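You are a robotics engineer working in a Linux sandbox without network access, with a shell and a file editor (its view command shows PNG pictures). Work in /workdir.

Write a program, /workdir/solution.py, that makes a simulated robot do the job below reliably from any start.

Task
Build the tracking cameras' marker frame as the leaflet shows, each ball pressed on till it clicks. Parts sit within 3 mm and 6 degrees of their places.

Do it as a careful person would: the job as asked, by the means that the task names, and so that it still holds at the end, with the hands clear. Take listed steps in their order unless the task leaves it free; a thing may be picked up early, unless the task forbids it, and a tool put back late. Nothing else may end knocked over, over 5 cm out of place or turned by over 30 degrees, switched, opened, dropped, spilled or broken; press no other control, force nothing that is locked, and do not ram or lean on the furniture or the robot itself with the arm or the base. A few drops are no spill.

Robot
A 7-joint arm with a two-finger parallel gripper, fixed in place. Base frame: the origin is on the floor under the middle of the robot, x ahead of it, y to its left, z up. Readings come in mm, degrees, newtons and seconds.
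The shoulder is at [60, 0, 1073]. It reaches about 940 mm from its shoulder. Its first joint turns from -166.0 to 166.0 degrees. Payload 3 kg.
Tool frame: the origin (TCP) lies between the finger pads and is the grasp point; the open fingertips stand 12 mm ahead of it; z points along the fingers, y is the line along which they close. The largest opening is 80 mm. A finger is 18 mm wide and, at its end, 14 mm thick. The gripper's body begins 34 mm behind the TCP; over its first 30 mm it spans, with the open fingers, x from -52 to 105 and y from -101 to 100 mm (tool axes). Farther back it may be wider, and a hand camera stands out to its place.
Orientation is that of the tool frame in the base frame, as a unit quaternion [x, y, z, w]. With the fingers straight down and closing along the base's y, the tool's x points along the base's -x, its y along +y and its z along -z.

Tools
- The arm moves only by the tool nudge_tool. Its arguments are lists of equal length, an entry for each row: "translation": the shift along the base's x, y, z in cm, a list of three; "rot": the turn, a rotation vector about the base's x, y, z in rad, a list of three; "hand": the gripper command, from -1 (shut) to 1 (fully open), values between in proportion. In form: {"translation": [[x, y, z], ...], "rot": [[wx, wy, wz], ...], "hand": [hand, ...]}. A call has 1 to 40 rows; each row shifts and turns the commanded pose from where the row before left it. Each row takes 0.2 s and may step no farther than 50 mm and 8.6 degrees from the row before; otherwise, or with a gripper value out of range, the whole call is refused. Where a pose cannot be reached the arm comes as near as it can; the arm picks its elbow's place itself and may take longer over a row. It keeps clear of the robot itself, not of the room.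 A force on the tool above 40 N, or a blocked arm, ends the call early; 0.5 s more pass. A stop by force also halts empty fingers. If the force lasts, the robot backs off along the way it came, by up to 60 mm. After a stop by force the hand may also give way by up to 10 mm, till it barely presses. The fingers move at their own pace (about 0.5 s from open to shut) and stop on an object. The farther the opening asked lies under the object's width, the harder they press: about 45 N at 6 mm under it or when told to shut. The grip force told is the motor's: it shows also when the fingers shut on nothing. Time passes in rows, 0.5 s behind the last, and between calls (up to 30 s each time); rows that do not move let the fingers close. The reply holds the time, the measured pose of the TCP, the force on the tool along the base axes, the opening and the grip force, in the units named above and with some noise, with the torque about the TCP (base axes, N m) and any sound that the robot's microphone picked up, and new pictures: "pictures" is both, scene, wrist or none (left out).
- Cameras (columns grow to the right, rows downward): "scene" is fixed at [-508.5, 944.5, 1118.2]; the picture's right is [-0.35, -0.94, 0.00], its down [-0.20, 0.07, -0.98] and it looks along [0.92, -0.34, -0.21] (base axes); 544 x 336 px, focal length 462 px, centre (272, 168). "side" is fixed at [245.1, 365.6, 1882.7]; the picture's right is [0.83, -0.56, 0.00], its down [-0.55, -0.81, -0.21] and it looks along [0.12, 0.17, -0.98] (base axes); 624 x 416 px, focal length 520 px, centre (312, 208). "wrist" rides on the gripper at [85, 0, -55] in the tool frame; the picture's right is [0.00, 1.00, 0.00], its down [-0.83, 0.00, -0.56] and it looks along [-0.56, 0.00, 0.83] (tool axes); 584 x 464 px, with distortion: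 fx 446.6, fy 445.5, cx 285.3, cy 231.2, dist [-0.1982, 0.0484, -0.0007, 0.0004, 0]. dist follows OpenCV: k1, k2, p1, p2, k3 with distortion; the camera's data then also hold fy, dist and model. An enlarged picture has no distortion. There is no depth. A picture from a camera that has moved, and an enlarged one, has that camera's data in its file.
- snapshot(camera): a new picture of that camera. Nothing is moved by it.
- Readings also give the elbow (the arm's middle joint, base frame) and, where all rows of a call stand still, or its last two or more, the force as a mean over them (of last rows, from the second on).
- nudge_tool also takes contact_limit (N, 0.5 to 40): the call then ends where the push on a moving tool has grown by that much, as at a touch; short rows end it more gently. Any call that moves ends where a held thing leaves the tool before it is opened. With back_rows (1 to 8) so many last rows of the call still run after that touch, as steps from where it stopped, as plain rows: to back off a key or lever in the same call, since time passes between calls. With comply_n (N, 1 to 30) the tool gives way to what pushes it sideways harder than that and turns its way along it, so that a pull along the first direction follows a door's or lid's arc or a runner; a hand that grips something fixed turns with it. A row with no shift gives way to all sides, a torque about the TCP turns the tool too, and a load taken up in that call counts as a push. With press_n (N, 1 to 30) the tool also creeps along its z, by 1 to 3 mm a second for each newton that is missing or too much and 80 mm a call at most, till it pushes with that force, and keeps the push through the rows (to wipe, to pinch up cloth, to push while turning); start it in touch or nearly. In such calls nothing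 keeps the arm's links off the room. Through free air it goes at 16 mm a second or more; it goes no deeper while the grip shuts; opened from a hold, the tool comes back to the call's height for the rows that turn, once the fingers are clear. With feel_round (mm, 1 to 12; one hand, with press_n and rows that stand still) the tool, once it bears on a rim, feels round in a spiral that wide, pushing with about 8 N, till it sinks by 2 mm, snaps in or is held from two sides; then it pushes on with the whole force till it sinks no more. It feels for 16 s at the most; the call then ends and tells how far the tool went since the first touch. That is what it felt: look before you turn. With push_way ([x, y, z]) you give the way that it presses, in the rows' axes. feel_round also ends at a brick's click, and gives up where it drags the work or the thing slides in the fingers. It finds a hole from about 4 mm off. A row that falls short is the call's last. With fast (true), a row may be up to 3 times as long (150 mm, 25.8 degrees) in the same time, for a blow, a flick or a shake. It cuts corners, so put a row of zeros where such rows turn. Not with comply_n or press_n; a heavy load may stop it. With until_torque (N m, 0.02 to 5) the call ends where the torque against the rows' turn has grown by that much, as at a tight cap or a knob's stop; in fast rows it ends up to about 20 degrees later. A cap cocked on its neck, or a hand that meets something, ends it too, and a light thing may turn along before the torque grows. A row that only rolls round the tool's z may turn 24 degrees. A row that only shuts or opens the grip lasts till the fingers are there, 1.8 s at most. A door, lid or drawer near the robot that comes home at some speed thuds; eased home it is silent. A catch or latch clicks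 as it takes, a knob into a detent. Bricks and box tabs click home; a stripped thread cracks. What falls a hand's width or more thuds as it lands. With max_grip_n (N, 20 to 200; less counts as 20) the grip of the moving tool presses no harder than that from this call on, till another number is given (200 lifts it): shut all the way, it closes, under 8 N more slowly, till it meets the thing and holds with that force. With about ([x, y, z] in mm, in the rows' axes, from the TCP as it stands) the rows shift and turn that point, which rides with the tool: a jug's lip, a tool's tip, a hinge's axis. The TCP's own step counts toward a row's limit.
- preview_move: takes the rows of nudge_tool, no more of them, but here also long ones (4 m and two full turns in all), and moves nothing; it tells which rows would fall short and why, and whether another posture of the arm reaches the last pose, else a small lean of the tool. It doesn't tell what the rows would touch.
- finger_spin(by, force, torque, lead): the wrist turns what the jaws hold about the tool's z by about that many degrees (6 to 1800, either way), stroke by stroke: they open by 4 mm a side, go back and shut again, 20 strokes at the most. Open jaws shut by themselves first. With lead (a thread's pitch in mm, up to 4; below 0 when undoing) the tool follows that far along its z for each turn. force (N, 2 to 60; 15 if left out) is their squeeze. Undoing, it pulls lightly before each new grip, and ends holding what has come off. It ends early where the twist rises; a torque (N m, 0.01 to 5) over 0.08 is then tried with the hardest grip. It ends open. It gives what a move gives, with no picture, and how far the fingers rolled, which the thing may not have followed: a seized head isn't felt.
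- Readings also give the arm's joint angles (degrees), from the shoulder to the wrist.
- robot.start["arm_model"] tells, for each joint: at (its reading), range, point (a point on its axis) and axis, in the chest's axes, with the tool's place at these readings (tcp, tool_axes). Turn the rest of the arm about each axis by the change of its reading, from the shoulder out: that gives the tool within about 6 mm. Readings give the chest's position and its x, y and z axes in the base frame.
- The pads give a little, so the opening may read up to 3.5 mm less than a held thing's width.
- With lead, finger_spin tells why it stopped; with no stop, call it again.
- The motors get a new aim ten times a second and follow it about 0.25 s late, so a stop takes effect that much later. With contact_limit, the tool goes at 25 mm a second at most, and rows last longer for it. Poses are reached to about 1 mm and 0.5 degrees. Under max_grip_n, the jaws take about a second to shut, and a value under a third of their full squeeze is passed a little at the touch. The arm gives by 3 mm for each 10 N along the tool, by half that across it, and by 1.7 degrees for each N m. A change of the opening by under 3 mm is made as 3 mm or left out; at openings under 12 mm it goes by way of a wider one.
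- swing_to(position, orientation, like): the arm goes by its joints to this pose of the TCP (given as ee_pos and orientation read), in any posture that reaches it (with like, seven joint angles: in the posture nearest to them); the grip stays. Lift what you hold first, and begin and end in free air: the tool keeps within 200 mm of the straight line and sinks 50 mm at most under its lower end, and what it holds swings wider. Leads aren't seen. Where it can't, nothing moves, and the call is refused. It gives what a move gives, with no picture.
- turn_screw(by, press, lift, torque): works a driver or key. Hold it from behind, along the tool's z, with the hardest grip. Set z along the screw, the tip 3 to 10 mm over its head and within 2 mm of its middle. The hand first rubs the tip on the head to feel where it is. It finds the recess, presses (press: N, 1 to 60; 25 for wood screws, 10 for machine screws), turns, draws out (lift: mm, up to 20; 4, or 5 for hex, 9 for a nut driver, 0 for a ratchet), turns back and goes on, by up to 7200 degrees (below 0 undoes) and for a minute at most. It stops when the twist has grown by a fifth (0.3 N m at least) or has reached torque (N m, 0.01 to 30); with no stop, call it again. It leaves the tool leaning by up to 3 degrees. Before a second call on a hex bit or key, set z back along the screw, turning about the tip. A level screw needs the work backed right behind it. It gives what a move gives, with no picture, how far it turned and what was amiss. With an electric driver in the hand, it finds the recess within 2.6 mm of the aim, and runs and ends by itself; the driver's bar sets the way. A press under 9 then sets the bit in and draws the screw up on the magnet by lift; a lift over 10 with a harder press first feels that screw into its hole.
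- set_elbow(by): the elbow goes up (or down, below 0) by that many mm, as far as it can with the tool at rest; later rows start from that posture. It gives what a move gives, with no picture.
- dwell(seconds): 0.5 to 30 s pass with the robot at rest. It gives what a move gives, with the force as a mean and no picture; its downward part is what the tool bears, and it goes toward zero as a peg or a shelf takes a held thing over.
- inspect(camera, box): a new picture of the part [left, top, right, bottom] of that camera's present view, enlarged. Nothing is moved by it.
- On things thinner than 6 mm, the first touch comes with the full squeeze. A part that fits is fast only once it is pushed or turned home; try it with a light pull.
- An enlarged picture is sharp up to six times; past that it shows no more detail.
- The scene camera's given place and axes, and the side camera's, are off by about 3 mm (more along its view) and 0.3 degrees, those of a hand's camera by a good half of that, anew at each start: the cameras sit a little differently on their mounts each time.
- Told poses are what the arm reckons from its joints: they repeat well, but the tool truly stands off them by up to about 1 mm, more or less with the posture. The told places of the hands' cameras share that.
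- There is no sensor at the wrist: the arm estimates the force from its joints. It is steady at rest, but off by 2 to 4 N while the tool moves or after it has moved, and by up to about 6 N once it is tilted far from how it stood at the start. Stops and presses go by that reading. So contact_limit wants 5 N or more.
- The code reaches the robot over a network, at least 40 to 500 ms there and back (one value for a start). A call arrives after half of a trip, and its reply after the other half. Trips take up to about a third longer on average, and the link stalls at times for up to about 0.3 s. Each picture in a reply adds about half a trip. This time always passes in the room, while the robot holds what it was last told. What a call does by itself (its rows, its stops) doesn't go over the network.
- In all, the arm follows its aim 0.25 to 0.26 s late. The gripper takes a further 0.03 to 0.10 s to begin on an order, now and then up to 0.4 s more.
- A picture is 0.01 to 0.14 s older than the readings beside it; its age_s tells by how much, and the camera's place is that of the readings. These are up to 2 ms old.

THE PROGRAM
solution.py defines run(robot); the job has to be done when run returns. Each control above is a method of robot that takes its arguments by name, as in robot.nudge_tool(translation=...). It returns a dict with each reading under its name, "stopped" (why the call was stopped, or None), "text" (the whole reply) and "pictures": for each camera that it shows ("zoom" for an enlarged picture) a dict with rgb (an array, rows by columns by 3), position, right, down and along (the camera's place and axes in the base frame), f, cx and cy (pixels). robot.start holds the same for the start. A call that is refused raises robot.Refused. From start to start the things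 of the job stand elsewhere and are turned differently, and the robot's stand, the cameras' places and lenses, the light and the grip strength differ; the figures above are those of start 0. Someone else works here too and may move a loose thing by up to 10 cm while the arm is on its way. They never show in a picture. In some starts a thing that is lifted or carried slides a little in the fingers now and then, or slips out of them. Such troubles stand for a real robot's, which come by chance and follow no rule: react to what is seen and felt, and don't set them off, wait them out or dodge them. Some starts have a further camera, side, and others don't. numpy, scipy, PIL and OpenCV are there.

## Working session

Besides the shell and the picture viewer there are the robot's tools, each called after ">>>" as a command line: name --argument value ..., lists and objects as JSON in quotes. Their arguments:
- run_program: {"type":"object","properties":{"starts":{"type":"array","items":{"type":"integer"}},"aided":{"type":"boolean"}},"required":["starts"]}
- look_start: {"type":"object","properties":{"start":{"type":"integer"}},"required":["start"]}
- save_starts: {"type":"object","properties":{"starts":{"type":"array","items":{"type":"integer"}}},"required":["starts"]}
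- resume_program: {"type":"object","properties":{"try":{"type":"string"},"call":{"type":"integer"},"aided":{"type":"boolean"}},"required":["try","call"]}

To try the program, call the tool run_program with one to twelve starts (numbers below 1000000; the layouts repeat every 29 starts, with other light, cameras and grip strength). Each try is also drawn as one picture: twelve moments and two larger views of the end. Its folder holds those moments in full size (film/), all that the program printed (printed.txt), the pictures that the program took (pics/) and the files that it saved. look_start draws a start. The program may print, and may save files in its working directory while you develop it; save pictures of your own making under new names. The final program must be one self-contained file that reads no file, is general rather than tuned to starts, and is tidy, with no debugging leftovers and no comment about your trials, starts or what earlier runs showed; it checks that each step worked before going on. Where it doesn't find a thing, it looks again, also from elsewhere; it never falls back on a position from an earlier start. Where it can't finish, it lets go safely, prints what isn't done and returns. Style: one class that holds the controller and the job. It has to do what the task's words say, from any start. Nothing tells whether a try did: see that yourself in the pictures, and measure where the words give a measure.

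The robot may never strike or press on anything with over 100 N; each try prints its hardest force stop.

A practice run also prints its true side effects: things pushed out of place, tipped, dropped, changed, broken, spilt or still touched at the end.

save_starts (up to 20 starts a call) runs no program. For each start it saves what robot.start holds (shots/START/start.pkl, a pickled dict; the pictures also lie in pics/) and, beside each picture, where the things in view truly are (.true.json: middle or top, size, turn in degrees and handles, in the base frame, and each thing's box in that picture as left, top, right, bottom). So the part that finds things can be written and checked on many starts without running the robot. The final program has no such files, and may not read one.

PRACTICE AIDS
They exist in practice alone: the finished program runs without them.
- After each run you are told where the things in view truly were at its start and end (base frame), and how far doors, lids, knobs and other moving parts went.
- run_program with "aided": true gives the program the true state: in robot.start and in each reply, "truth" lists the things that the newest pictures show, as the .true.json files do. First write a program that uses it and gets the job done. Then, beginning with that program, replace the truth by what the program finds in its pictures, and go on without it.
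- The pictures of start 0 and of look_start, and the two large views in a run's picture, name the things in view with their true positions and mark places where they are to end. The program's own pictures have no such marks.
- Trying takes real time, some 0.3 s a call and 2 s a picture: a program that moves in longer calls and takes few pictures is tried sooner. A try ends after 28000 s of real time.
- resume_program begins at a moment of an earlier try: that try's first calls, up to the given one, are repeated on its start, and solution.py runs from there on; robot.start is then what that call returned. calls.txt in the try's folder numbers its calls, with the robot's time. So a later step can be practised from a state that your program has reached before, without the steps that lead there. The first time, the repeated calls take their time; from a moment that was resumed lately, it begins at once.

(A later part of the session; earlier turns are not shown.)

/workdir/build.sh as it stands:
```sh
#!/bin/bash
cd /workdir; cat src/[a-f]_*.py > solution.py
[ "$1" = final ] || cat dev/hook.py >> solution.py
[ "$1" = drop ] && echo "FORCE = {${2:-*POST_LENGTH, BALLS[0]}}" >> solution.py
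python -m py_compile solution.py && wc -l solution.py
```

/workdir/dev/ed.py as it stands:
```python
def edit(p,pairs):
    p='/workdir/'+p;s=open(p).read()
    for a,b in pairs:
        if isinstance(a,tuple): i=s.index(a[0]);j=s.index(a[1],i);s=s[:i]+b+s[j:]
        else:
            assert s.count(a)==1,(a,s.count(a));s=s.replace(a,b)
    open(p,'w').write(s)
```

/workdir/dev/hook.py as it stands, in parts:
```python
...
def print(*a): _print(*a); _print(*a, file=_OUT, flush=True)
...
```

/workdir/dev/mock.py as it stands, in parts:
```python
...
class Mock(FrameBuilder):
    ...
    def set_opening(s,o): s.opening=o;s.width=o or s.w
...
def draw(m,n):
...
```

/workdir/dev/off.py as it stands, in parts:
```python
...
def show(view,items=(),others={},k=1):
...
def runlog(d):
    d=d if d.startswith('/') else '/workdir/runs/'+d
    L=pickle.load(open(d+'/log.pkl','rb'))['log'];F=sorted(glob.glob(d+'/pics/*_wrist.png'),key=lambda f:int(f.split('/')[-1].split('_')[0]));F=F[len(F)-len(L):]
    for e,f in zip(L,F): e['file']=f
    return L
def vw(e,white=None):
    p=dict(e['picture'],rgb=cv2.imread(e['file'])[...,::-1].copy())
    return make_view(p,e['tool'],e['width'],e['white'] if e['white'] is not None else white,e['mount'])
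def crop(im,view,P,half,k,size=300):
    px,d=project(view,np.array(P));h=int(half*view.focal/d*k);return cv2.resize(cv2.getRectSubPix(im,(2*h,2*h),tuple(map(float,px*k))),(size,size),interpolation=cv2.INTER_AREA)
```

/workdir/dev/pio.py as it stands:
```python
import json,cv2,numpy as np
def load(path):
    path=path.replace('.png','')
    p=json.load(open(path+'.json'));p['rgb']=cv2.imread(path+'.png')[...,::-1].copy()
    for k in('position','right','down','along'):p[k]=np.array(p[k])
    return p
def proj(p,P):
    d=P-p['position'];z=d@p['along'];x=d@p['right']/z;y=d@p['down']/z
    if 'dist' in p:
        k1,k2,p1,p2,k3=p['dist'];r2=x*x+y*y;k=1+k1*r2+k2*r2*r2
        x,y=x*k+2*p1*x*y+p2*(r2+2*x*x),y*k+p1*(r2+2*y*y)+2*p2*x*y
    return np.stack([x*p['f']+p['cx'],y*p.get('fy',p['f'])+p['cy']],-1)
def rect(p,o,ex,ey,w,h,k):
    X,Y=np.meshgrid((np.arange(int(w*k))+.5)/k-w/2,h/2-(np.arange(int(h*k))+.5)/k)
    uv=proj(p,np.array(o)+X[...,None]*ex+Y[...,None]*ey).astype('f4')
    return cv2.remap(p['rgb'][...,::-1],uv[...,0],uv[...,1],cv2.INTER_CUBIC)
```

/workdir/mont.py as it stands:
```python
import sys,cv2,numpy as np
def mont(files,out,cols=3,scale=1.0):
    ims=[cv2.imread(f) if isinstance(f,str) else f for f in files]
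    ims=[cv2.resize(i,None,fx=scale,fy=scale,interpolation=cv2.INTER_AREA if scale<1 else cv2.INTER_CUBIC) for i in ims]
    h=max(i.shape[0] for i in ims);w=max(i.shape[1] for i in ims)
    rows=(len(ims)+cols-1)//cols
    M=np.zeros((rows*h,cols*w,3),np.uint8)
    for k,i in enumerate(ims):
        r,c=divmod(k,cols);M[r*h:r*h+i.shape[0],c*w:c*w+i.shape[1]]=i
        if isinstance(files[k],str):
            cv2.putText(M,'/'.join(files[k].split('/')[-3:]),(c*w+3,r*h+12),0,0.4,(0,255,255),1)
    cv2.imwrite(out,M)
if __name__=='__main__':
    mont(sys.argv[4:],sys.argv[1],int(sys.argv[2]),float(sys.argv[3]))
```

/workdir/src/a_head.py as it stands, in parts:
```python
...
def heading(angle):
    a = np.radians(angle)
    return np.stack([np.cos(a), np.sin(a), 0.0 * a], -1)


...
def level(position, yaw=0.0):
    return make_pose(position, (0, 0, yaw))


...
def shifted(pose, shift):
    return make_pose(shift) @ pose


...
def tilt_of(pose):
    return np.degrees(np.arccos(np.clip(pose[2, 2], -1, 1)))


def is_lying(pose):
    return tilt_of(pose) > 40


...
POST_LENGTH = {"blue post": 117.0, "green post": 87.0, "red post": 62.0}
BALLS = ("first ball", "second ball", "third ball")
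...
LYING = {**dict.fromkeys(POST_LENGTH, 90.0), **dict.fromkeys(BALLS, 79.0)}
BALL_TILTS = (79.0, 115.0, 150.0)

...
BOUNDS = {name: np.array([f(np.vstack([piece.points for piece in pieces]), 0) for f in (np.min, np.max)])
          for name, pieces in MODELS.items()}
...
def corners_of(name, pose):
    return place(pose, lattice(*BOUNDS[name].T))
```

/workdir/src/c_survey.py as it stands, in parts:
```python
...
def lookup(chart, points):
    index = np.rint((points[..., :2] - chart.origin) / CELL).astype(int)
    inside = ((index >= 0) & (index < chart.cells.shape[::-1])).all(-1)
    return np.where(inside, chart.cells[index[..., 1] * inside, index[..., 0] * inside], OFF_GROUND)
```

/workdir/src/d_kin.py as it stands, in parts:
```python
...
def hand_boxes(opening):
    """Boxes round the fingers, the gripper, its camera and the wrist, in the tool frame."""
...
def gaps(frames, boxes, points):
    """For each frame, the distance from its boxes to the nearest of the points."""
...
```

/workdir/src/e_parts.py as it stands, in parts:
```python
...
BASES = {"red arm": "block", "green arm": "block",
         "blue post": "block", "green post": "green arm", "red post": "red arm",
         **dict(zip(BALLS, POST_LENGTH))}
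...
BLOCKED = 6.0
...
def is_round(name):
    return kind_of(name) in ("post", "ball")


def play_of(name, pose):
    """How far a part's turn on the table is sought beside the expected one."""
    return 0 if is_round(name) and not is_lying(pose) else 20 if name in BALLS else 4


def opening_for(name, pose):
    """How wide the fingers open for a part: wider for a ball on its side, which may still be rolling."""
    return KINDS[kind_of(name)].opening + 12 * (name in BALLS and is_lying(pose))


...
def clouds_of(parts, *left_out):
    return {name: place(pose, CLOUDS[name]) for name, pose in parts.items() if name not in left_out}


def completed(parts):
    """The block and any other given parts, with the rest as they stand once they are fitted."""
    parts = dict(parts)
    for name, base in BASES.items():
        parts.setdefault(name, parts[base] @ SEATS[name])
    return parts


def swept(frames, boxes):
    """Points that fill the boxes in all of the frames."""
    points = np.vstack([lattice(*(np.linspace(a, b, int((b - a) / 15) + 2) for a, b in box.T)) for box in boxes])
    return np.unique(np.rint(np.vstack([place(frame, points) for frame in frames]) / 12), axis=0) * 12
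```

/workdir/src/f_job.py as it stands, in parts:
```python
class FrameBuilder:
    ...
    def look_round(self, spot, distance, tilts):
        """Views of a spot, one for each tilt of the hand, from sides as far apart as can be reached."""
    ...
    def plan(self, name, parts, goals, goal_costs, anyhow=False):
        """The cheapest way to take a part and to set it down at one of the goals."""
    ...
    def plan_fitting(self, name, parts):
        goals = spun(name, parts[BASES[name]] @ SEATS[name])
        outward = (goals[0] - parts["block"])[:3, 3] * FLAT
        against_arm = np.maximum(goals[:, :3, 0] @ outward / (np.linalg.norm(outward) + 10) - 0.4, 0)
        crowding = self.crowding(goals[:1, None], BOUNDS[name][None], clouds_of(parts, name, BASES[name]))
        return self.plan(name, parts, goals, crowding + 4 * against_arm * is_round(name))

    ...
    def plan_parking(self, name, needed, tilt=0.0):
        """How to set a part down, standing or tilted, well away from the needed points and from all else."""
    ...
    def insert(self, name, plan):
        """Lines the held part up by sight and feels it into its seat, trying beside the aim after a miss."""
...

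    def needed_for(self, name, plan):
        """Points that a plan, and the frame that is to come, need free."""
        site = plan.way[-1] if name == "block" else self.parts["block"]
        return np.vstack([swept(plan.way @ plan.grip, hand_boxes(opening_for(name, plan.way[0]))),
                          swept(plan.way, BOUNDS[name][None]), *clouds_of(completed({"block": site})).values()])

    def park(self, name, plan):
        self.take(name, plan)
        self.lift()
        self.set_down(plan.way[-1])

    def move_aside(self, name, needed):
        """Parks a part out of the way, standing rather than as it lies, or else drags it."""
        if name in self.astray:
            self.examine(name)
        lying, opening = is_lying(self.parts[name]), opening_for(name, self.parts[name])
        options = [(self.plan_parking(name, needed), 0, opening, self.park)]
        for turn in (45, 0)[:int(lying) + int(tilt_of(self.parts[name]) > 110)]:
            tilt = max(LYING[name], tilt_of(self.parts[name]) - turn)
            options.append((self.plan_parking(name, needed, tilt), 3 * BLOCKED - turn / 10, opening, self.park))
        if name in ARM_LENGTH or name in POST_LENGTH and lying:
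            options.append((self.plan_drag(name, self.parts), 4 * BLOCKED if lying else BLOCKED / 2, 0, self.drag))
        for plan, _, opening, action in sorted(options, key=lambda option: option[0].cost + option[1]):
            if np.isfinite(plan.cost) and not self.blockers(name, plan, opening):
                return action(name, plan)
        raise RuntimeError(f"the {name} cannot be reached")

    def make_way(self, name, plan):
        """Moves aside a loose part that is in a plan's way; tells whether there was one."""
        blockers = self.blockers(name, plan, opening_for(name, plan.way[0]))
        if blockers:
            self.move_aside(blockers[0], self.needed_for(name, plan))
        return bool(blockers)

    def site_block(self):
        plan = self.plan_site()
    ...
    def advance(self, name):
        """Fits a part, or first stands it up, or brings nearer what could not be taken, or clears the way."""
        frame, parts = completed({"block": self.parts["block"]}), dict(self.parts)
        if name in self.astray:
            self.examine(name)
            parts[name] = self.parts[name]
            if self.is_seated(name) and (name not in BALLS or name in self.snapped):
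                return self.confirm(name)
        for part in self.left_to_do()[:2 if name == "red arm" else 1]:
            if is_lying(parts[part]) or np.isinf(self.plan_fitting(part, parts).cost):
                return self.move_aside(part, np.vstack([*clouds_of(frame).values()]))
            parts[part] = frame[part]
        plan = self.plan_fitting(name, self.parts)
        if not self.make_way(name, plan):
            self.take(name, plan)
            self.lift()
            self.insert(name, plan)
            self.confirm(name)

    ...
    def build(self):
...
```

```bash
cd /workdir/dev && head -5 ../runs/034_start127/trace.txt | cut -c1-200; cat > t45.py <<'E'
from off import *
L=runlog('034_start127');spot=np.array([267,632,789.]);ims=[]
for k in (8,19):
  for e in L[k:k+3]:
    v=vw(e);ims.append(crop(show(v,k=2),v,spot,30,2))
  print([t for t in e['truth'] if 'ball' in t['name']])
mont(ims,'/workdir/tmp/a.png',3,1)
E
python t45.py | cut -c1-900
```

```text
[713 p8] SURVEY cpu 17.6 table 774.7 ll269,843,0 hh601,495,0 bb357,479,0 tb542,472,22 sb268,634,0
Setback: the second ball cannot be made out.
[785 p19] SURVEY cpu 14.8 table 774.7 ll271,844,0 hh600,495,0 bb357,479,0 tb543,473,22 sb267,634,0
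Setback: the second ball cannot be made out.
[852 p30] SURVEY cpu 16.3 table 774.7 ll272,846,0 hh601,495,0 bb357,479,0 tb543,473,22 sb268,633,0
[{'name': 'marker ball', 'centre': [267.0, 632.0, 789.0], 'size': [25.0, 25.0, 30.0], 'yaw': 131.0, 'tilt': 180, 'foot_top_z': [774.0, 804.0]}, {'name': 'marker ball', 'centre': [355.0, 479.0, 904.0], 'size': [25.0, 25.0, 30.0], 'yaw': -13.0, 'tilt': 0, 'foot_top_z': [889.0, 919.0]}, {'name': 'marker ball', 'centre': [541.0, 470.0, 811.0], 'size': [25.0, 25.0, 30.0], 'yaw': -6.0, 'tilt': 0, 'foot_top_z': [796.0, 826.0]}]
[{'name': 'marker ball', 'centre': [267.0, 632.0, 789.0], 'size': [25.0, 25.0, 30.0], 'yaw': 131.0, 'tilt': 180, 'foot_top_z': [774.0, 804.0]}, {'name': 'marker ball', 'centre': [355.0, 479.0, 904.0], 'size': [25.0, 25.0, 30.0], 'yaw': -13.0, 'tilt': 0, 'foot_top_z': [889.0, 919.0]}, {'name': 'marker ball', 'centre': [541.0, 470.0, 811.0], 'size': [25.0, 25.0, 30.0], 'yaw': -6.0, 'tilt': 0, 'foot_top_z': [796.0, 826.0]}]
```

View /workdir/tmp/a.png

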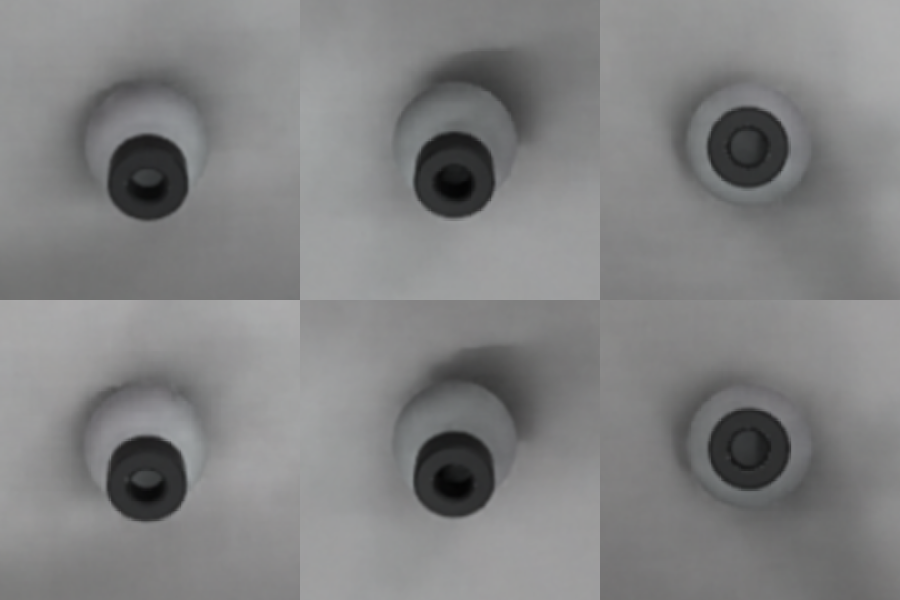

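```bash
cd /workdir && python - <<'E'
import sys
sys.path.insert(0,'dev'); from ed import edit
edit('src/a_head.py',[('''BALL_TILTS = (79.0, 115.0, 150.0)''','''BALL_TILTS = (79.0, 115.0, 150.0, 180.0)''')])
edit('src/e_parts.py',[('''    return 0 if is_round(name) and not is_lying(pose) else 20 if name in BALLS else 4''',
'''    return 0 if is_round(name) and not 40 < tilt_of(pose) < 170 else 20 if name in BALLS else 4''')])
edit('src/f_job.py',[('''        for turn in (45, 0)[:int(lying) + int(tilt_of(self.parts[name]) > 110)]:
            tilt = max(LYING[name], tilt_of(self.parts[name]) - turn)
            options.append((self.plan_parking(name, needed, tilt), 3 * BLOCKED - turn / 10, opening, self.park))
''','''        for tilt in () if not lying else BALL_TILTS if name in BALLS else [LYING[name]]:
            if tilt < tilt_of(self.parts[name]) + 25:
                options.append((self.plan_parking(name, needed, tilt), BLOCKED + tilt / 12, opening, self.park))
''')])
E
grep -n "LYING\|is_lying" src/*.py | cut -c1-170
```

```text
src/a_head.py:72:def is_lying(pose):
src/a_head.py:120:LYING = {**dict.fromkeys(POST_LENGTH, 90.0), **dict.fromkeys(BALLS, 79.0)}
src/b_vision.py:63:        tone = piece.tone or ("grey" if is_lying(pose) else None)
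src/e_parts.py:63:    return KINDS[kind_of(name)].opening + 12 * (name in BALLS and is_lying(pose))
src/e_parts.py:101:    elif is_lying(pose):
src/e_parts.py:102:        rest, top = resting(name, 0, tilt_of(pose) if name in BALLS else LYING[name]), BOUNDS[name][1, 2]
src/f_job.py:191:        reaches = (3, 10, 30)[:2 + is_lying(self.parts[name]) - again]
src/f_job.py:236:            poses = guesses(name, resting(name, self.table, LYING[name]), views, classes)
src/f_job.py:260:            matches = [self.match(name, pose, view, reach if is_lying(pose) else 3) for _, pose in found]
src/f_job.py:478:        corners, righting = corners_of(name, rest), is_lying(self.parts[name]) and not lying
src/f_job.py:512:        if is_lying(pose):
src/f_job.py:549:        if not -3.5 < self.width - KINDS[kind_of(name)].width < (9 if is_lying(self.parts[name]) else 3.5):
src/f_job.py:683:        if is_lying(spot):
src/f_job.py:726:        lying, opening = is_lying(self.parts[name]), opening_for(name, self.parts[name])
src/f_job.py:728:        for tilt in () if not lying else BALL_TILTS if name in BALLS else [LYING[name]]:
src/f_job.py:768:            if is_lying(parts[part]) or np.isinf(self.plan_fitting(part, parts).cost):
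src/f_job.py:823:                plan = self.plan_parking(self.held, around, LYING[self.held] if is_lying(self.parts[self.held]) else 0)
```

```bash
cd /workdir && python dev/resume.py 033_start127 80 "second ball" 2
```

```text
1887 solution.py
```

>>> resume_program --try "033_start127" --call 403 --aided true

```text
start 127: the program ran to its end; ended at 1044 s after 191 calls; force stops 0; side effects: none; picture: runs/035_start127/film.png
truly, at the start (base frame, mm): corner block middle [394.0, 522.0, 784.0], turned 57.0 degrees; red arm middle [138.0, 794.0, 784.0], turned 95.0 degrees; green arm middle [240.0, 645.0, 784.0], turned 94.0 degrees; green post middle [548.0, 530.0, 823.0], turned -6.0 degrees; blue post middle [602.0, 524.0, 838.0], turned -6.0 degrees; red post middle [612.0, 293.0, 805.0], turned -170.0 degrees; marker ball middle [651.0, 458.0, 811.0], turned -6.0 degrees; marker ball middle [596.0, 464.0, 811.0], turned -6.0 degrees; marker ball middle [541.0, 470.0, 811.0], turned -6.0 degrees; marker holder middle [599.0, 494.0, 788.0], turned -6.0 degrees
truly, at the end (base frame, mm): corner block middle [355.0, 480.0, 784.0], turned 58.0 degrees; red arm middle [412.0, 571.0, 784.0], turned 58.0 degrees; green arm middle [280.0, 525.0, 784.0], turned 149.0 degrees; green post middle [238.0, 550.0, 821.0], turned -2.0 degrees; blue post middle [355.0, 479.0, 836.0], turned -3.0 degrees; red post middle [449.0, 629.0, 809.0], turned -171.0 degrees; marker ball middle [238.0, 550.0, 874.0], turned -17.0 degrees; marker ball middle [355.0, 479.0, 904.0], turned -13.0 degrees; marker ball middle [449.0, 629.0, 849.0], turned -17.0 degrees; charging plug middle [524.0, 718.0, 778.0], turned 141.0 degrees; marker holder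 middle [599.0, 494.0, 788.0], turned -6.0 degrees; leaflet middle [339.0, 911.0, 907.0], turned -42.0 degrees
The frame is built.
cpu 117
```

```bash
cd /workdir && cut -c1-200 runs/035_start127/trace.txt | grep -v -E '^\[.*\]    (home|rows)' | head -70
```

```text
[712 p8] SURVEY cpu 20.2 table 774.7 ll269,843,0 hh601,495,0 bb357,479,0 tb543,473,22 sb268,633,0
[755 p11] EXAM second ball [266.73 633.01 790.14] yaw -0 tilt 180 cpu 6 TRUE ((267.0, 632.0, 789.0), 131.0, 180)
[755 p11] PARK ('second ball',) () cost inf cpu 0.6 grip [-0.    0.   13.95] tilt 21 [266.73 633.01] 0 -> [286.73 673.01] -0
[755 p11] PARK ('second ball',) (79.0,) cost inf cpu 9.9 grip [-0.    0.   13.95] tilt -10 [266.73 633.01] 0 -> [251.54 673.01] -0
[755 p11] PARK ('second ball',) (115.0,) cost inf cpu 8.8 grip [-0.    0.   13.95] tilt -10 [266.73 633.01] 0 -> [252.71 673.01] -0
[755 p11] PARK ('second ball',) (150.0,) cost 0.4 cpu 10.0 grip [-0.    0.   13.95] tilt -10 [266.73 633.01] -60 -> [279.46 675.66] -20
[755 p11] PARK ('second ball',) (180.0,) cost 0.1 cpu 31.2 grip [-0.    0.   13.95] tilt -10 [266.73 633.01] -60 -> [266.73 673.01] -60
[755 p11] TAKE ('second ball',) () cost 0.4 cpu 0.0 grip [-0.    0.   13.95] tilt -10 [266.73 633.01] -60 -> [279.46 675.66] -20
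[795 p12]    loc second ball 1 d [-0.84 -0.42  0.  ] -0.00 sup 0.76 z 30.95
[802 p13]    loc second ball 1 d [-0.65 -0.3   0.  ] -0.00 sup 0.97 z 30.95
[805 p13]    width 22.7 F [-0.9, 1.1, -0.1] q [ 72  45   2  92 -11  50 -39]
[813 p14]    grip second ball d [ 0.33  0.37 -0.  ] [1.2  0.01 0.  ] tcp [-0.24  0.25 13.62] 
[822 p14]    sink 5.4/12.0 lag 1.8 F [-0.2, -1.8, 3.2] drift [-0.3  0.1]
[827 p14] SET [279.46 675.66 803.14] True
[845 p17] EXAM second ball [267.87 682.07 786.56] yaw -22 tilt 79 cpu 6 TRUE ((268.0, 681.0, 785.0), -74.0, 79)
[845 p17] PARK ('second ball',) () cost 0.4 cpu 1.5 grip [-4.45  0.   19.36] tilt 52 [253.83 687.88] -22 -> [253.83 687.88] -7
[845 p17] PARK ('second ball',) (79.0,) cost 0.0 cpu 2.3 grip [-4.45  0.   19.36] tilt 89 [253.83 687.88] -22 -> [239.79 693.69] -22
[845 p17] TAKE ('second ball',) () cost 0.4 cpu 0.0 grip [-4.45  0.   19.36] tilt 52 [253.83 687.88] -22 -> [253.83 687.88] -7
[863 p18]    loc second ball 1 d [ 0.13 -0.6   0.67] -0.06 sup 0.85 z 8.94
[870 p19]    loc second ball 1 d [ 0.37 -2.44  1.9 ] 1.36 sup 0.66 z 8.94
[874 p19]    width 22.7 F [-1.6, 1.6, 1.7] q [  65   51    4   84   32   50 -112]
[884 p20]    grip second ball d [ 0.08 -1.59 -2.72] [-3.48  0.06  0.  ] tcp [-5.04 -0.29 22.39] LOOSE
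[894 p20]    sink 5.1/12.0 lag 2.5 F [0.6, -1.3, 3.7] drift [-0.7  0.3]
[900 p20] SET [253.83 687.88 774.67] False
[900 p20] TAKE ('second ball',) () cost 0.2 cpu 0.0 grip [ 0.   0.  18.5] tilt 10 [253.83 687.88] -127 -> [240.58 550.42] -122
[904 p21]    loc second ball 1 d [-5.15 -4.4   0.  ] -0.00 sup 0.96 z 0.00
[911 p22]    loc second ball 1 d [ 0.44 -0.03  0.  ] -0.00 sup 0.88 z 0.00
[914 p22]    width 22.6 F [-1.0, 1.4, -0.2] q [73 57  1 69  3 63 20]
[923 p23]    grip second ball d [-0.68 -2.19  1.23] [-5.33  1.01 -0.04] tcp [-0.5   0.55 17.62] LOOSE
[923 p23]    loc green post 1 d [ 1.24 -0.07  0.  ] -0.00 sup 1.00 z 4.00
[928 p24]    grip second ball d [ 0.   -0.03 -0.  ] [ 0.14 -0.    0.  ] tcp [-0.5   0.62 17.62] 
[928 p24]    loc green post 1 d [-0.06  0.21  0.  ] -0.00 sup 1.00 z 4.00
[931 p25]    grip second ball d [-0.01  0.02 -0.  ] [ 0.07 -0.   -0.  ] tcp [-0.5   0.62 17.62] 
[931 p25]    loc green post 1 d [ 0.16 -0.09  0.  ] -0.00 sup 1.00 z 4.00
[952 p25]    sink 6.1/6.0 lag 0.3 F [-1.2, 0.7, 0.5] drift [-0.2  0. ] from [-0.16  0.    0.71] [-0.47  0.11 -0.06]
[965 p26]    loc second ball 1 d [ 1.42 -1.13  0.  ] -0.00 sup 0.97 z 85.00
[965 p26] TAKE ('third ball',) () cost 0.8 cpu 0.0 grip [ 0.   0.  18.5] tilt 10 [542.55 473.03] 159 -> [448.98 629.36] 148
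[968 p27]    loc third ball 1 d [0.55 2.09 0.  ] -0.00 sup 1.00 z 22.00
[975 p28]    loc third ball 1 d [0.17 0.01 0.  ] -0.00 sup 1.00 z 22.00
[978 p28]    width 22.5 F [-0.2, -0.2, 0.3] q [42 43  1 93 11 49 56]
[988 p29]    grip third ball d [-0.01 -0.51 -0.  ] [-0.09  0.01 -0.  ] tcp [ 0.09  0.33 18.33] 
[988 p29]    loc red post 1 d [-0.32  0.44  0.  ] -0.00 sup 1.00 z 4.00
[991 p30]    grip third ball d [-0. -0. -0.] [0.17 0.01 0.  ] tcp [ 0.09  0.39 18.33] 
[991 p30]    loc red post 1 d [0.27 0.27 0.  ] -0.00 sup 1.00 z 4.00
[994 p31]    grip third ball d [-0.    0.01 -0.  ] [0.07 0.01 0.  ] tcp [ 0.09  0.4  18.33] 
[994 p31]    loc red post 1 d [-0.12 -0.01  0.  ] -0.00 sup 1.00 z 4.00
[1012 p31]    sink 6.5/6.0 lag 0.4 F [-0.9, 0.1, -0.1] drift [ 0.1 -0.2] from [0.15 0.04 0.1 ] [ 0.16 -0.43 -0.04]
[1027 p32]    loc third ball 1 d [ 0.14 -0.6   0.  ] -0.00 sup 0.99 z 60.00
[1040 p34]    loc block 1 d [0.7  1.51 0.  ] -0.07 sup 0.91 z 0.00
[1040 p34]    loc red arm 1 d [0.09 1.33 0.  ] -0.03 sup 1.00 z 0.00
[1040 p34]    loc green arm 1 d [0.95 0.23 0.  ] 0.80 sup 0.66 z 0.00
[1040 p34] SKEW {'red arm': 0.12, 'green arm': 0.9} block: [355.68 480.39] 58.4 red arm: [411.86 571.32] 58.4 green arm: [281.42 525.1 ] 149.2 cpu 1.6
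The frame is built.
cpu 117
```

```bash
cd /workdir && python - <<'E'
import sys
sys.path.insert(0,'dev'); from ed import edit
edit('src/e_parts.py',[('''def swept(frames, boxes):''','''def frame_before(name, block):
    """Points that the frame takes up by the time that a part's turn comes."""
    later = list(BASES)[list(BASES).index(name):]
    return np.vstack([*clouds_of(completed({"block": block}), *later).values()])


def swept(frames, boxes):''')])
edit('src/f_job.py',[(('''    def needed_for(self, name, plan):''','''    def park('''),''),
('''        if blockers:
            self.move_aside(blockers[0], self.needed_for(name, plan))
        return bool(blockers)''','''        if blockers:
            site = plan.way[-1] if name == "block" else self.parts["block"]
            self.move_aside(blockers[0], np.vstack([frame_before(blockers[0], site), swept(plan.way, BOUNDS[name][None]),
                                                    swept(plan.way @ plan.grip, hand_boxes(opening))]))
        return bool(blockers)'''),
('''        blockers = self.blockers(name, plan, opening_for(name, plan.way[0]))
''','''        opening = opening_for(name, plan.way[0])
        blockers = self.blockers(name, plan, opening)
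'''),
('''self.move_aside(part, np.vstack([*clouds_of(frame).values()]))''','''self.move_aside(part, frame_before(part, frame["block"]))''')])
E
awk 'length>120' src/*.py; ls dev; sed -n 1,60p dev/plan.py
```

```text
            self.move_aside(blockers[0], np.vstack([frame_before(blockers[0], site), swept(plan.way, BOUNDS[name][None]),
e1.py
e2.py
e3.py
e4.py
e5.py
e6.py
e7.py
e8.py
ed.py
hook.py
k1.py
lib0.py
lib1.py
m1.py
mkstates.py
mock.py
off.py
pio.py
resume.py
sh.py
sum.sh
t1.py
t10.py
t11.py
t12.py
t13.py
t14.py
t15.py
t16.py
t17.py
t18.py
t19.py
t2.py
t20.py
t21.py
t22.py
t23.py
t24.py
t25.py
t26.py
t27.py
t28.py
t29.py
t3.py
t30.py
t31.py
t32.py
t33.py
t34.py
t35.py
t36.py
t37.py
t38.py
t39.py
t4.py
t40.py
t41.py
t42.py
t43.py
t44.py
t45.py
t5.py
t6.py
t7.py
t8.py
t9.py
z.py
z2.py
z3.pysed: can't read dev/plan.py: No such file or directory
```

```bash
cd /workdir && python - <<'E'
import sys
sys.path.insert(0,'dev'); from ed import edit
edit('src/f_job.py',[('''            self.move_aside(blockers[0], np.vstack([frame_before(blockers[0], site), swept(plan.way, BOUNDS[name][None]),
                                                    swept(plan.way @ plan.grip, hand_boxes(opening))]))
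''','''            ways = [swept(plan.way, BOUNDS[name][None]), swept(plan.way @ plan.grip, hand_boxes(opening))]
            self.move_aside(blockers[0], np.vstack([frame_before(blockers[0], site), *ways]))
''')])
E
cat dev/mock.py; cat dev/mkstates.py | head -40
```

```text
from off import *
import traceback
WS=pickle.load(open('/workdir/tmp/worlds.pkl','rb'))
right_way_round=lambda v,n,p:p
FrameBuilder.approach.__globals__["right_way_round"]=right_way_round
class Robot:
    class Refused(Exception): pass
class Mock(FrameBuilder):
    def __init__(s,n,seed=None):
        r=Robot();r.start=pickle.load(open(f'/workdir/shots/{n}/start.pkl','rb'));super().__init__(r)
        table,parts,g=WS[n][:3];s.table=774.;s.ground=Chart(*g);s.log=[];s.world0=None
        s.parts={k:shifted(p,(774-table)*UP) for k,p in parts.items()}
        if BALLS[0] not in s.parts:
            H=s.parts['holder']
            if place(np.linalg.inv(H),s.parts['blue post'][:3,3])[1]<0: H=H@level((0,0,0),180)
            for b,x in zip(BALLS,(-55,0,55)): s.parts[b]=H@make_pose((x,-30,22))
        s.calibrated=s.surveyed=True;s.world0=dict(s.parts);s.top=0
    def survey(s): s.log.append('S');s.surveyed=True;s.sited=False;s.set_opening(80.)
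    def follow(s,way,**k):
        for p in way:
            sw=np.arange(-70,71,2.);q,sp=joint_angles(p[None],s.shoulder,sw)
            ok=(sp[0]>0)&(q[0]>JOINT_LOW-[60,5,12,22,12,40,10]).all(1)&(q[0]<JOINT_HIGH+[60,5,12,8,12,12,10]).all(1)
            d=np.where(ok,np.abs(q[0]-s.joints).sum(1),np.inf)
            if d.min()>200: s.log.append('SHORT');s.aim=s.tool;return False
            s.joints=q[0][d.argmin()];s.tool=s.aim=p
        return True
    def swing(s,t,j): s.tool=s.aim=t;s.joints=j;s.top=max(s.top,(t@s.grip)[2,3]-774 if s.held else 0);return True
    def set_opening(s,o): s.opening=o;s.width=o or s.w
    def approach(s,n,p,o): s.w=KINDS[kind_of(n)].width*(o>0);s.log.append(f'{n[:7].replace(" ","")}:{p.cost:.1f}/t{np.degrees(np.arcsin(p.grip[2,0])):.0f}');return super().approach(n,p,o)
    def look(s):
        if s.held: s.parts[s.held]=s.tool@s.grip
    def locate(s,*a): pass

    def examine(s,n): s.astray.discard(n)
    def measure_grip(s,v): pass
    def trim(s,g): s.steer(g)
    def sink(s,d,give,step=0): s.rise(-d);return d
    def press_home(s,goal): s.rise(-s.height_over(goal));return True
    def set_down(s,spot): s.log.append('PARK'+'lie'*bool(is_lying(spot))+'top'*bool(spot[2,3]>790 and not is_lying(spot)));n=s.held;super().set_down(spot);s.parts[n]=spot
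    def drag(s,n,p): s.log.append('DRAG');super().drag(n,p)
    fall=None
    def insert(s,n,p):
        if n==s.fall:
            s.fall=None;s.held=None;s.astray.add(n);cl=clouds_of(s.parts,n)
            for _ in range(200):
                t=s.rng.random();c=p.way[0][:3,3]*t+p.way[-1][:3,3]*(1-t)+s.rng.normal(size=3)*50
                P=level((*c[:2],774),s.rng.random()*360)@resting(n,0,LYING[n])
                if lookup(s.ground,corners_of(n,P)).min()>0 and min(gaps(P[None],BOUNDS[n][None],c)[0] for c in cl.values())>0: break
            s.parts[n]=P;s.log=[f'gap{min(gaps(P[None],BOUNDS[n][None],c)[0] for c in cl.values()):.0f}'];s.world0[n]=P;s.left_to_do=lambda:[n]*(n not in s.built);raise RuntimeError('fell '+n)
        super().insert(n,p)
    def back_off(s): s.held=None;s.rise(60)
def draw(m,n):
    c=m.world0['block'][:2,3];k=0.42;px=lambda P:np.round(((P[:,:2]-c)*[k,-k]+190)).astype('i4')
    X,Y=np.meshgrid(np.arange(380),np.arange(380));im=np.where((lookup(m.ground,np.dstack([(X-190)/k+c[0],(190-Y)/k+c[1]]))>0)[...,None],235,150).repeat(3,2).astype('u1')
    col=lambda n:{'red':(0,0,220),'green':(0,160,0),'blue':(220,0,0),'holder':(60,150,210),'block':(50,50,50)}.get(n.split()[0],(120,120,120))
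    for W,fill in((m.world0,0),(m.parts,1)):
        for nm,p in W.items():
            h=cv2.convexHull(px(corners_of(nm,p)))
            cv2.fillConvexPoly(im,h,col(nm)) if fill and nm in('block',*BASES) else cv2.polylines(im,[h],True,col(nm),1)
    cv2.circle(im,tuple(map(int,px(m.shoulder[None])[0])),int(800*k),(0,200,200),1);cv2.putText(im,str(n),(5,20),0,0.7,(255,0,255),2);return im
def one(n):
    k,n=divmod(n,100);m=Mock(n);t=time.time();m.rng=np.random.default_rng(k*100+n)
    if k: m.fall=list(BASES)[2+(k+n)%6]
    import io,contextlib;o=io.StringIO()
    with contextlib.redirect_stdout(o):
        try: m.build()
        except Exception: print(traceback.format_exc())
    print(n,f'{time.time()-t:.0f}s top{m.top:.0f}',' '.join(m.log),o.getvalue().replace('\n',' '),flush=True);return draw(m,n)
if __name__=='__main__':
    from multiprocessing import Pool
    with Pool(2) as P: ims=P.map(one,[int(a) for a in sys.argv[1:]] or sorted(WS),1)
    mont(ims,'/workdir/tmp/a.png',5,0.8)
from mock import *
import io,contextlib
def go(n):
    m=Mock(n);out={}
    ins=Mock.insert
    def insert(nm,p): out[nm]=(dict(m.parts),set(m.built),p.way.copy());ins(m,nm,p)
    m.insert=insert
    with contextlib.redirect_stdout(io.StringIO()): m.build()
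    return n,out
from multiprocessing import Pool
with Pool(2) as P: pickle.dump(dict(P.map(go,[1,2,3,5,9,10,12,13,19,23,27],1)),open('/workdir/tmp/states.pkl','wb'))
```

```bash
cd /workdir/dev && cat > mock2.py <<'E'
from mock import *
import io,contextlib
class M2(Mock):
    def survey(s):
        super().survey()
        for n in s.parts:
            if n not in s.built and not s.built: s.parts[n]=s.parts[n]@level((*s.rng.normal(size=2)*.6,0),s.rng.normal()*.3) if n!='leaflet' else s.parts[n]
    def square_up(s):
        s.set_opening(80.);v=s.look_round(np.mean([s.parts[p][:3,3] for p in POST_LENGTH],0),290,(20,20))
        s.log.append(f'views{len(v)} '+' '.join(f'{s.plan_fitting(b,s.parts).cost:.1f}' for b in BALLS[1:]));return True
def shove(m,name):
    cl=clouds_of(m.parts,name)
    for _ in range(300):
        a=m.rng.random()*360;P=shifted(m.parts[name],heading(a)*m.rng.uniform(30,100))
        if lookup(m.ground,corners_of(name,P)).min()>5 and min(gaps(P[None],BOUNDS[name][None],c)[0] for c in cl.values())>12:
            m.parts[name]=m.world0[name]=P;m.log.append('<'+name+'>');return
def two(a):
    k,n=divmod(a,100);m=M2(n);t=time.time();m.rng=np.random.default_rng(a);m.surveyed=False
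    if k>=10: shove(m,['block','red arm','green arm','red post'][(k+n)%4])
    o=io.StringIO()
    with contextlib.redirect_stdout(o):
        try: m.build()
        except Exception: print(traceback.format_exc())
    print(a,f'{time.time()-t:.0f}s',' '.join(m.log),o.getvalue().replace('\n',' ')[:400],flush=True);return draw(m,a)
if __name__=='__main__':
    from multiprocessing import Pool
    with Pool(2) as P: ims=P.map(two,[int(a) for a in sys.argv[1:]],1)
    mont(ims,'/workdir/tmp/a.png',5,0.8)
E
time timeout 570 python mock2.py 6 106 206 1006 1106 1206 1306 1406
```

```text
106 263s S DRAG greena:1.7/t35 S DRAG greena:1.7/t35 S DRAG greena:1.7/t35 S DRAG greena:1.7/t35 S DRAG greena:1.7/t35 S DRAG greena:1.7/t35 S DRAG greena:1.7/t35 S DRAG greena:1.7/t35 S DRAG greena:1.7/t35 S DRAG greena:1.8/t35 S DRAG greena:1.8/t35 S DRAG greena:1.7/t35 S DRAG greena:1.6/t35 S DRAG greena:1.6/t35 S DRAG greena:1.6/t35 S DRAG greena:1.6/t35 Setback: the fingers did not meet the green arm. Setback: the fingers did not meet the green arm. Setback: the fingers did not meet the green arm. Setback: the fingers did not meet the green arm. Setback: the fingers did not meet the green arm. Setback: the fingers did not meet the green arm. Setback: the fingers did not meet the green arm. Setback: the fingers did not meet the green arm. Setback:
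6 270s S DRAG greena:1.8/t35 S DRAG greena:1.8/t35 S DRAG greena:1.8/t35 S DRAG greena:1.8/t35 S DRAG greena:1.8/t35 S DRAG greena:1.8/t35 S DRAG greena:1.9/t35 S DRAG greena:1.8/t35 S DRAG greena:1.8/t35 S DRAG greena:1.7/t35 S DRAG greena:1.7/t35 S DRAG greena:1.6/t35 S DRAG greena:1.6/t35 S DRAG greena:1.6/t35 S DRAG greena:1.6/t35 S DRAG greena:1.6/t35 Setback: the fingers did not meet the green arm. Setback: the fingers did not meet the green arm. Setback: the fingers did not meet the green arm. Setback: the fingers did not meet the green arm. Setback: the fingers did not meet the green arm. Setback: the fingers did not meet the green arm. Setback: the fingers did not meet the green arm. Setback: the fingers did not meet the green arm. Setback:
206 275s S DRAG greena:1.8/t35 S DRAG greena:1.7/t35 S DRAG greena:1.7/t35 S DRAG greena:1.7/t35 S DRAG greena:1.7/t35 S DRAG greena:1.8/t35 S DRAG greena:1.8/t35 S DRAG greena:1.7/t35 S DRAG greena:1.7/t35 S DRAG greena:1.6/t35 S DRAG greena:1.7/t35 S DRAG greena:1.7/t35 S DRAG greena:1.7/t35 S DRAG greena:1.7/t35 S DRAG greena:1.7/t35 S DRAG greena:1.7/t35 Setback: the fingers did not meet the green arm. Setback: the fingers did not meet the green arm. Setback: the fingers did not meet the green arm. Setback: the fingers did not meet the green arm. Setback: the fingers did not meet the green arm. Setback: the fingers did not meet the green arm. Setback: the fingers did not meet the green arm. Setback: the fingers did not meet the green arm. Setback:
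1006 272s <block> S DRAG greena:1.0/t35 S DRAG greena:1.0/t35 S DRAG greena:1.0/t35 S DRAG greena:1.0/t35 S DRAG greena:1.0/t35 S DRAG greena:1.0/t35 S DRAG greena:1.0/t35 S DRAG greena:1.0/t35 S DRAG greena:1.0/t35 S DRAG greena:1.0/t35 S DRAG greena:1.0/t35 S DRAG greena:1.1/t35 S DRAG greena:1.1/t35 S DRAG greena:1.1/t35 S DRAG greena:1.1/t35 S DRAG greena:1.1/t35 Setback: the fingers did not meet the green arm. Setback: the fingers did not meet the green arm. Setback: the fingers did not meet the green arm. Setback: the fingers did not meet the green arm. Setback: the fingers did not meet the green arm. Setback: the fingers did not meet the green arm. Setback: the fingers did not meet the green arm. Setback: the fingers did not meet the green arm. Setback:
real	9m30.010s
user	0m0.724s
sys	0m0.105s
```

```bash
cd /workdir && ls && cat build.sh && wc -l src/*.py && cat dev/mock2.py
```

```text
__pycache__
build.sh
dev
mont.py
ov.py
pics
plan.py
runs
shots
solution.py
src
start0
tmp
#!/bin/bash
cd /workdir; cat src/[a-f]_*.py > solution.py
[ "$1" = final ] || cat dev/hook.py >> solution.py
[ "$1" = drop ] && echo "FORCE = {${2:-*POST_LENGTH, BALLS[0]}}" >> solution.py
python -m py_compile solution.py && wc -l solution.py
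  168 src/a_head.py
  222 src/b_vision.py
  265 src/c_survey.py
  110 src/d_kin.py
  154 src/e_parts.py
  866 src/f_job.py
 1785 total
from mock import *
import io,contextlib
class M2(Mock):
    def survey(s):
        super().survey()
        for n in s.parts:
            if n not in s.built and not s.built: s.parts[n]=s.parts[n]@level((*s.rng.normal(size=2)*.6,0),s.rng.normal()*.3) if n!='leaflet' else s.parts[n]
    def square_up(s):
        s.set_opening(80.);v=s.look_round(np.mean([s.parts[p][:3,3] for p in POST_LENGTH],0),290,(20,20))
        s.log.append(f'views{len(v)} '+' '.join(f'{s.plan_fitting(b,s.parts).cost:.1f}' for b in BALLS[1:]));return True
def shove(m,name):
    cl=clouds_of(m.parts,name)
    for _ in range(300):
        a=m.rng.random()*360;P=shifted(m.parts[name],heading(a)*m.rng.uniform(30,100))
        if lookup(m.ground,corners_of(name,P)).min()>5 and min(gaps(P[None],BOUNDS[name][None],c)[0] for c in cl.values())>12:
            m.parts[name]=m.world0[name]=P;m.log.append('<'+name+'>');return
def two(a):
    k,n=divmod(a,100);m=M2(n);t=time.time();m.rng=np.random.default_rng(a);m.surveyed=False
    if k>=10: shove(m,['block','red arm','green arm','red post'][(k+n)%4])
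    o=io.StringIO()
    with contextlib.redirect_stdout(o):
        try: m.build()
        except Exception: print(traceback.format_exc())
    print(a,f'{time.time()-t:.0f}s',' '.join(m.log),o.getvalue().replace('\n',' ')[:400],flush=True);return draw(m,a)
if __name__=='__main__':
    from multiprocessing import Pool
    with Pool(2) as P: ims=P.map(two,[int(a) for a in sys.argv[1:]],1)
    mont(ims,'/workdir/tmp/a.png',5,0.8)
```

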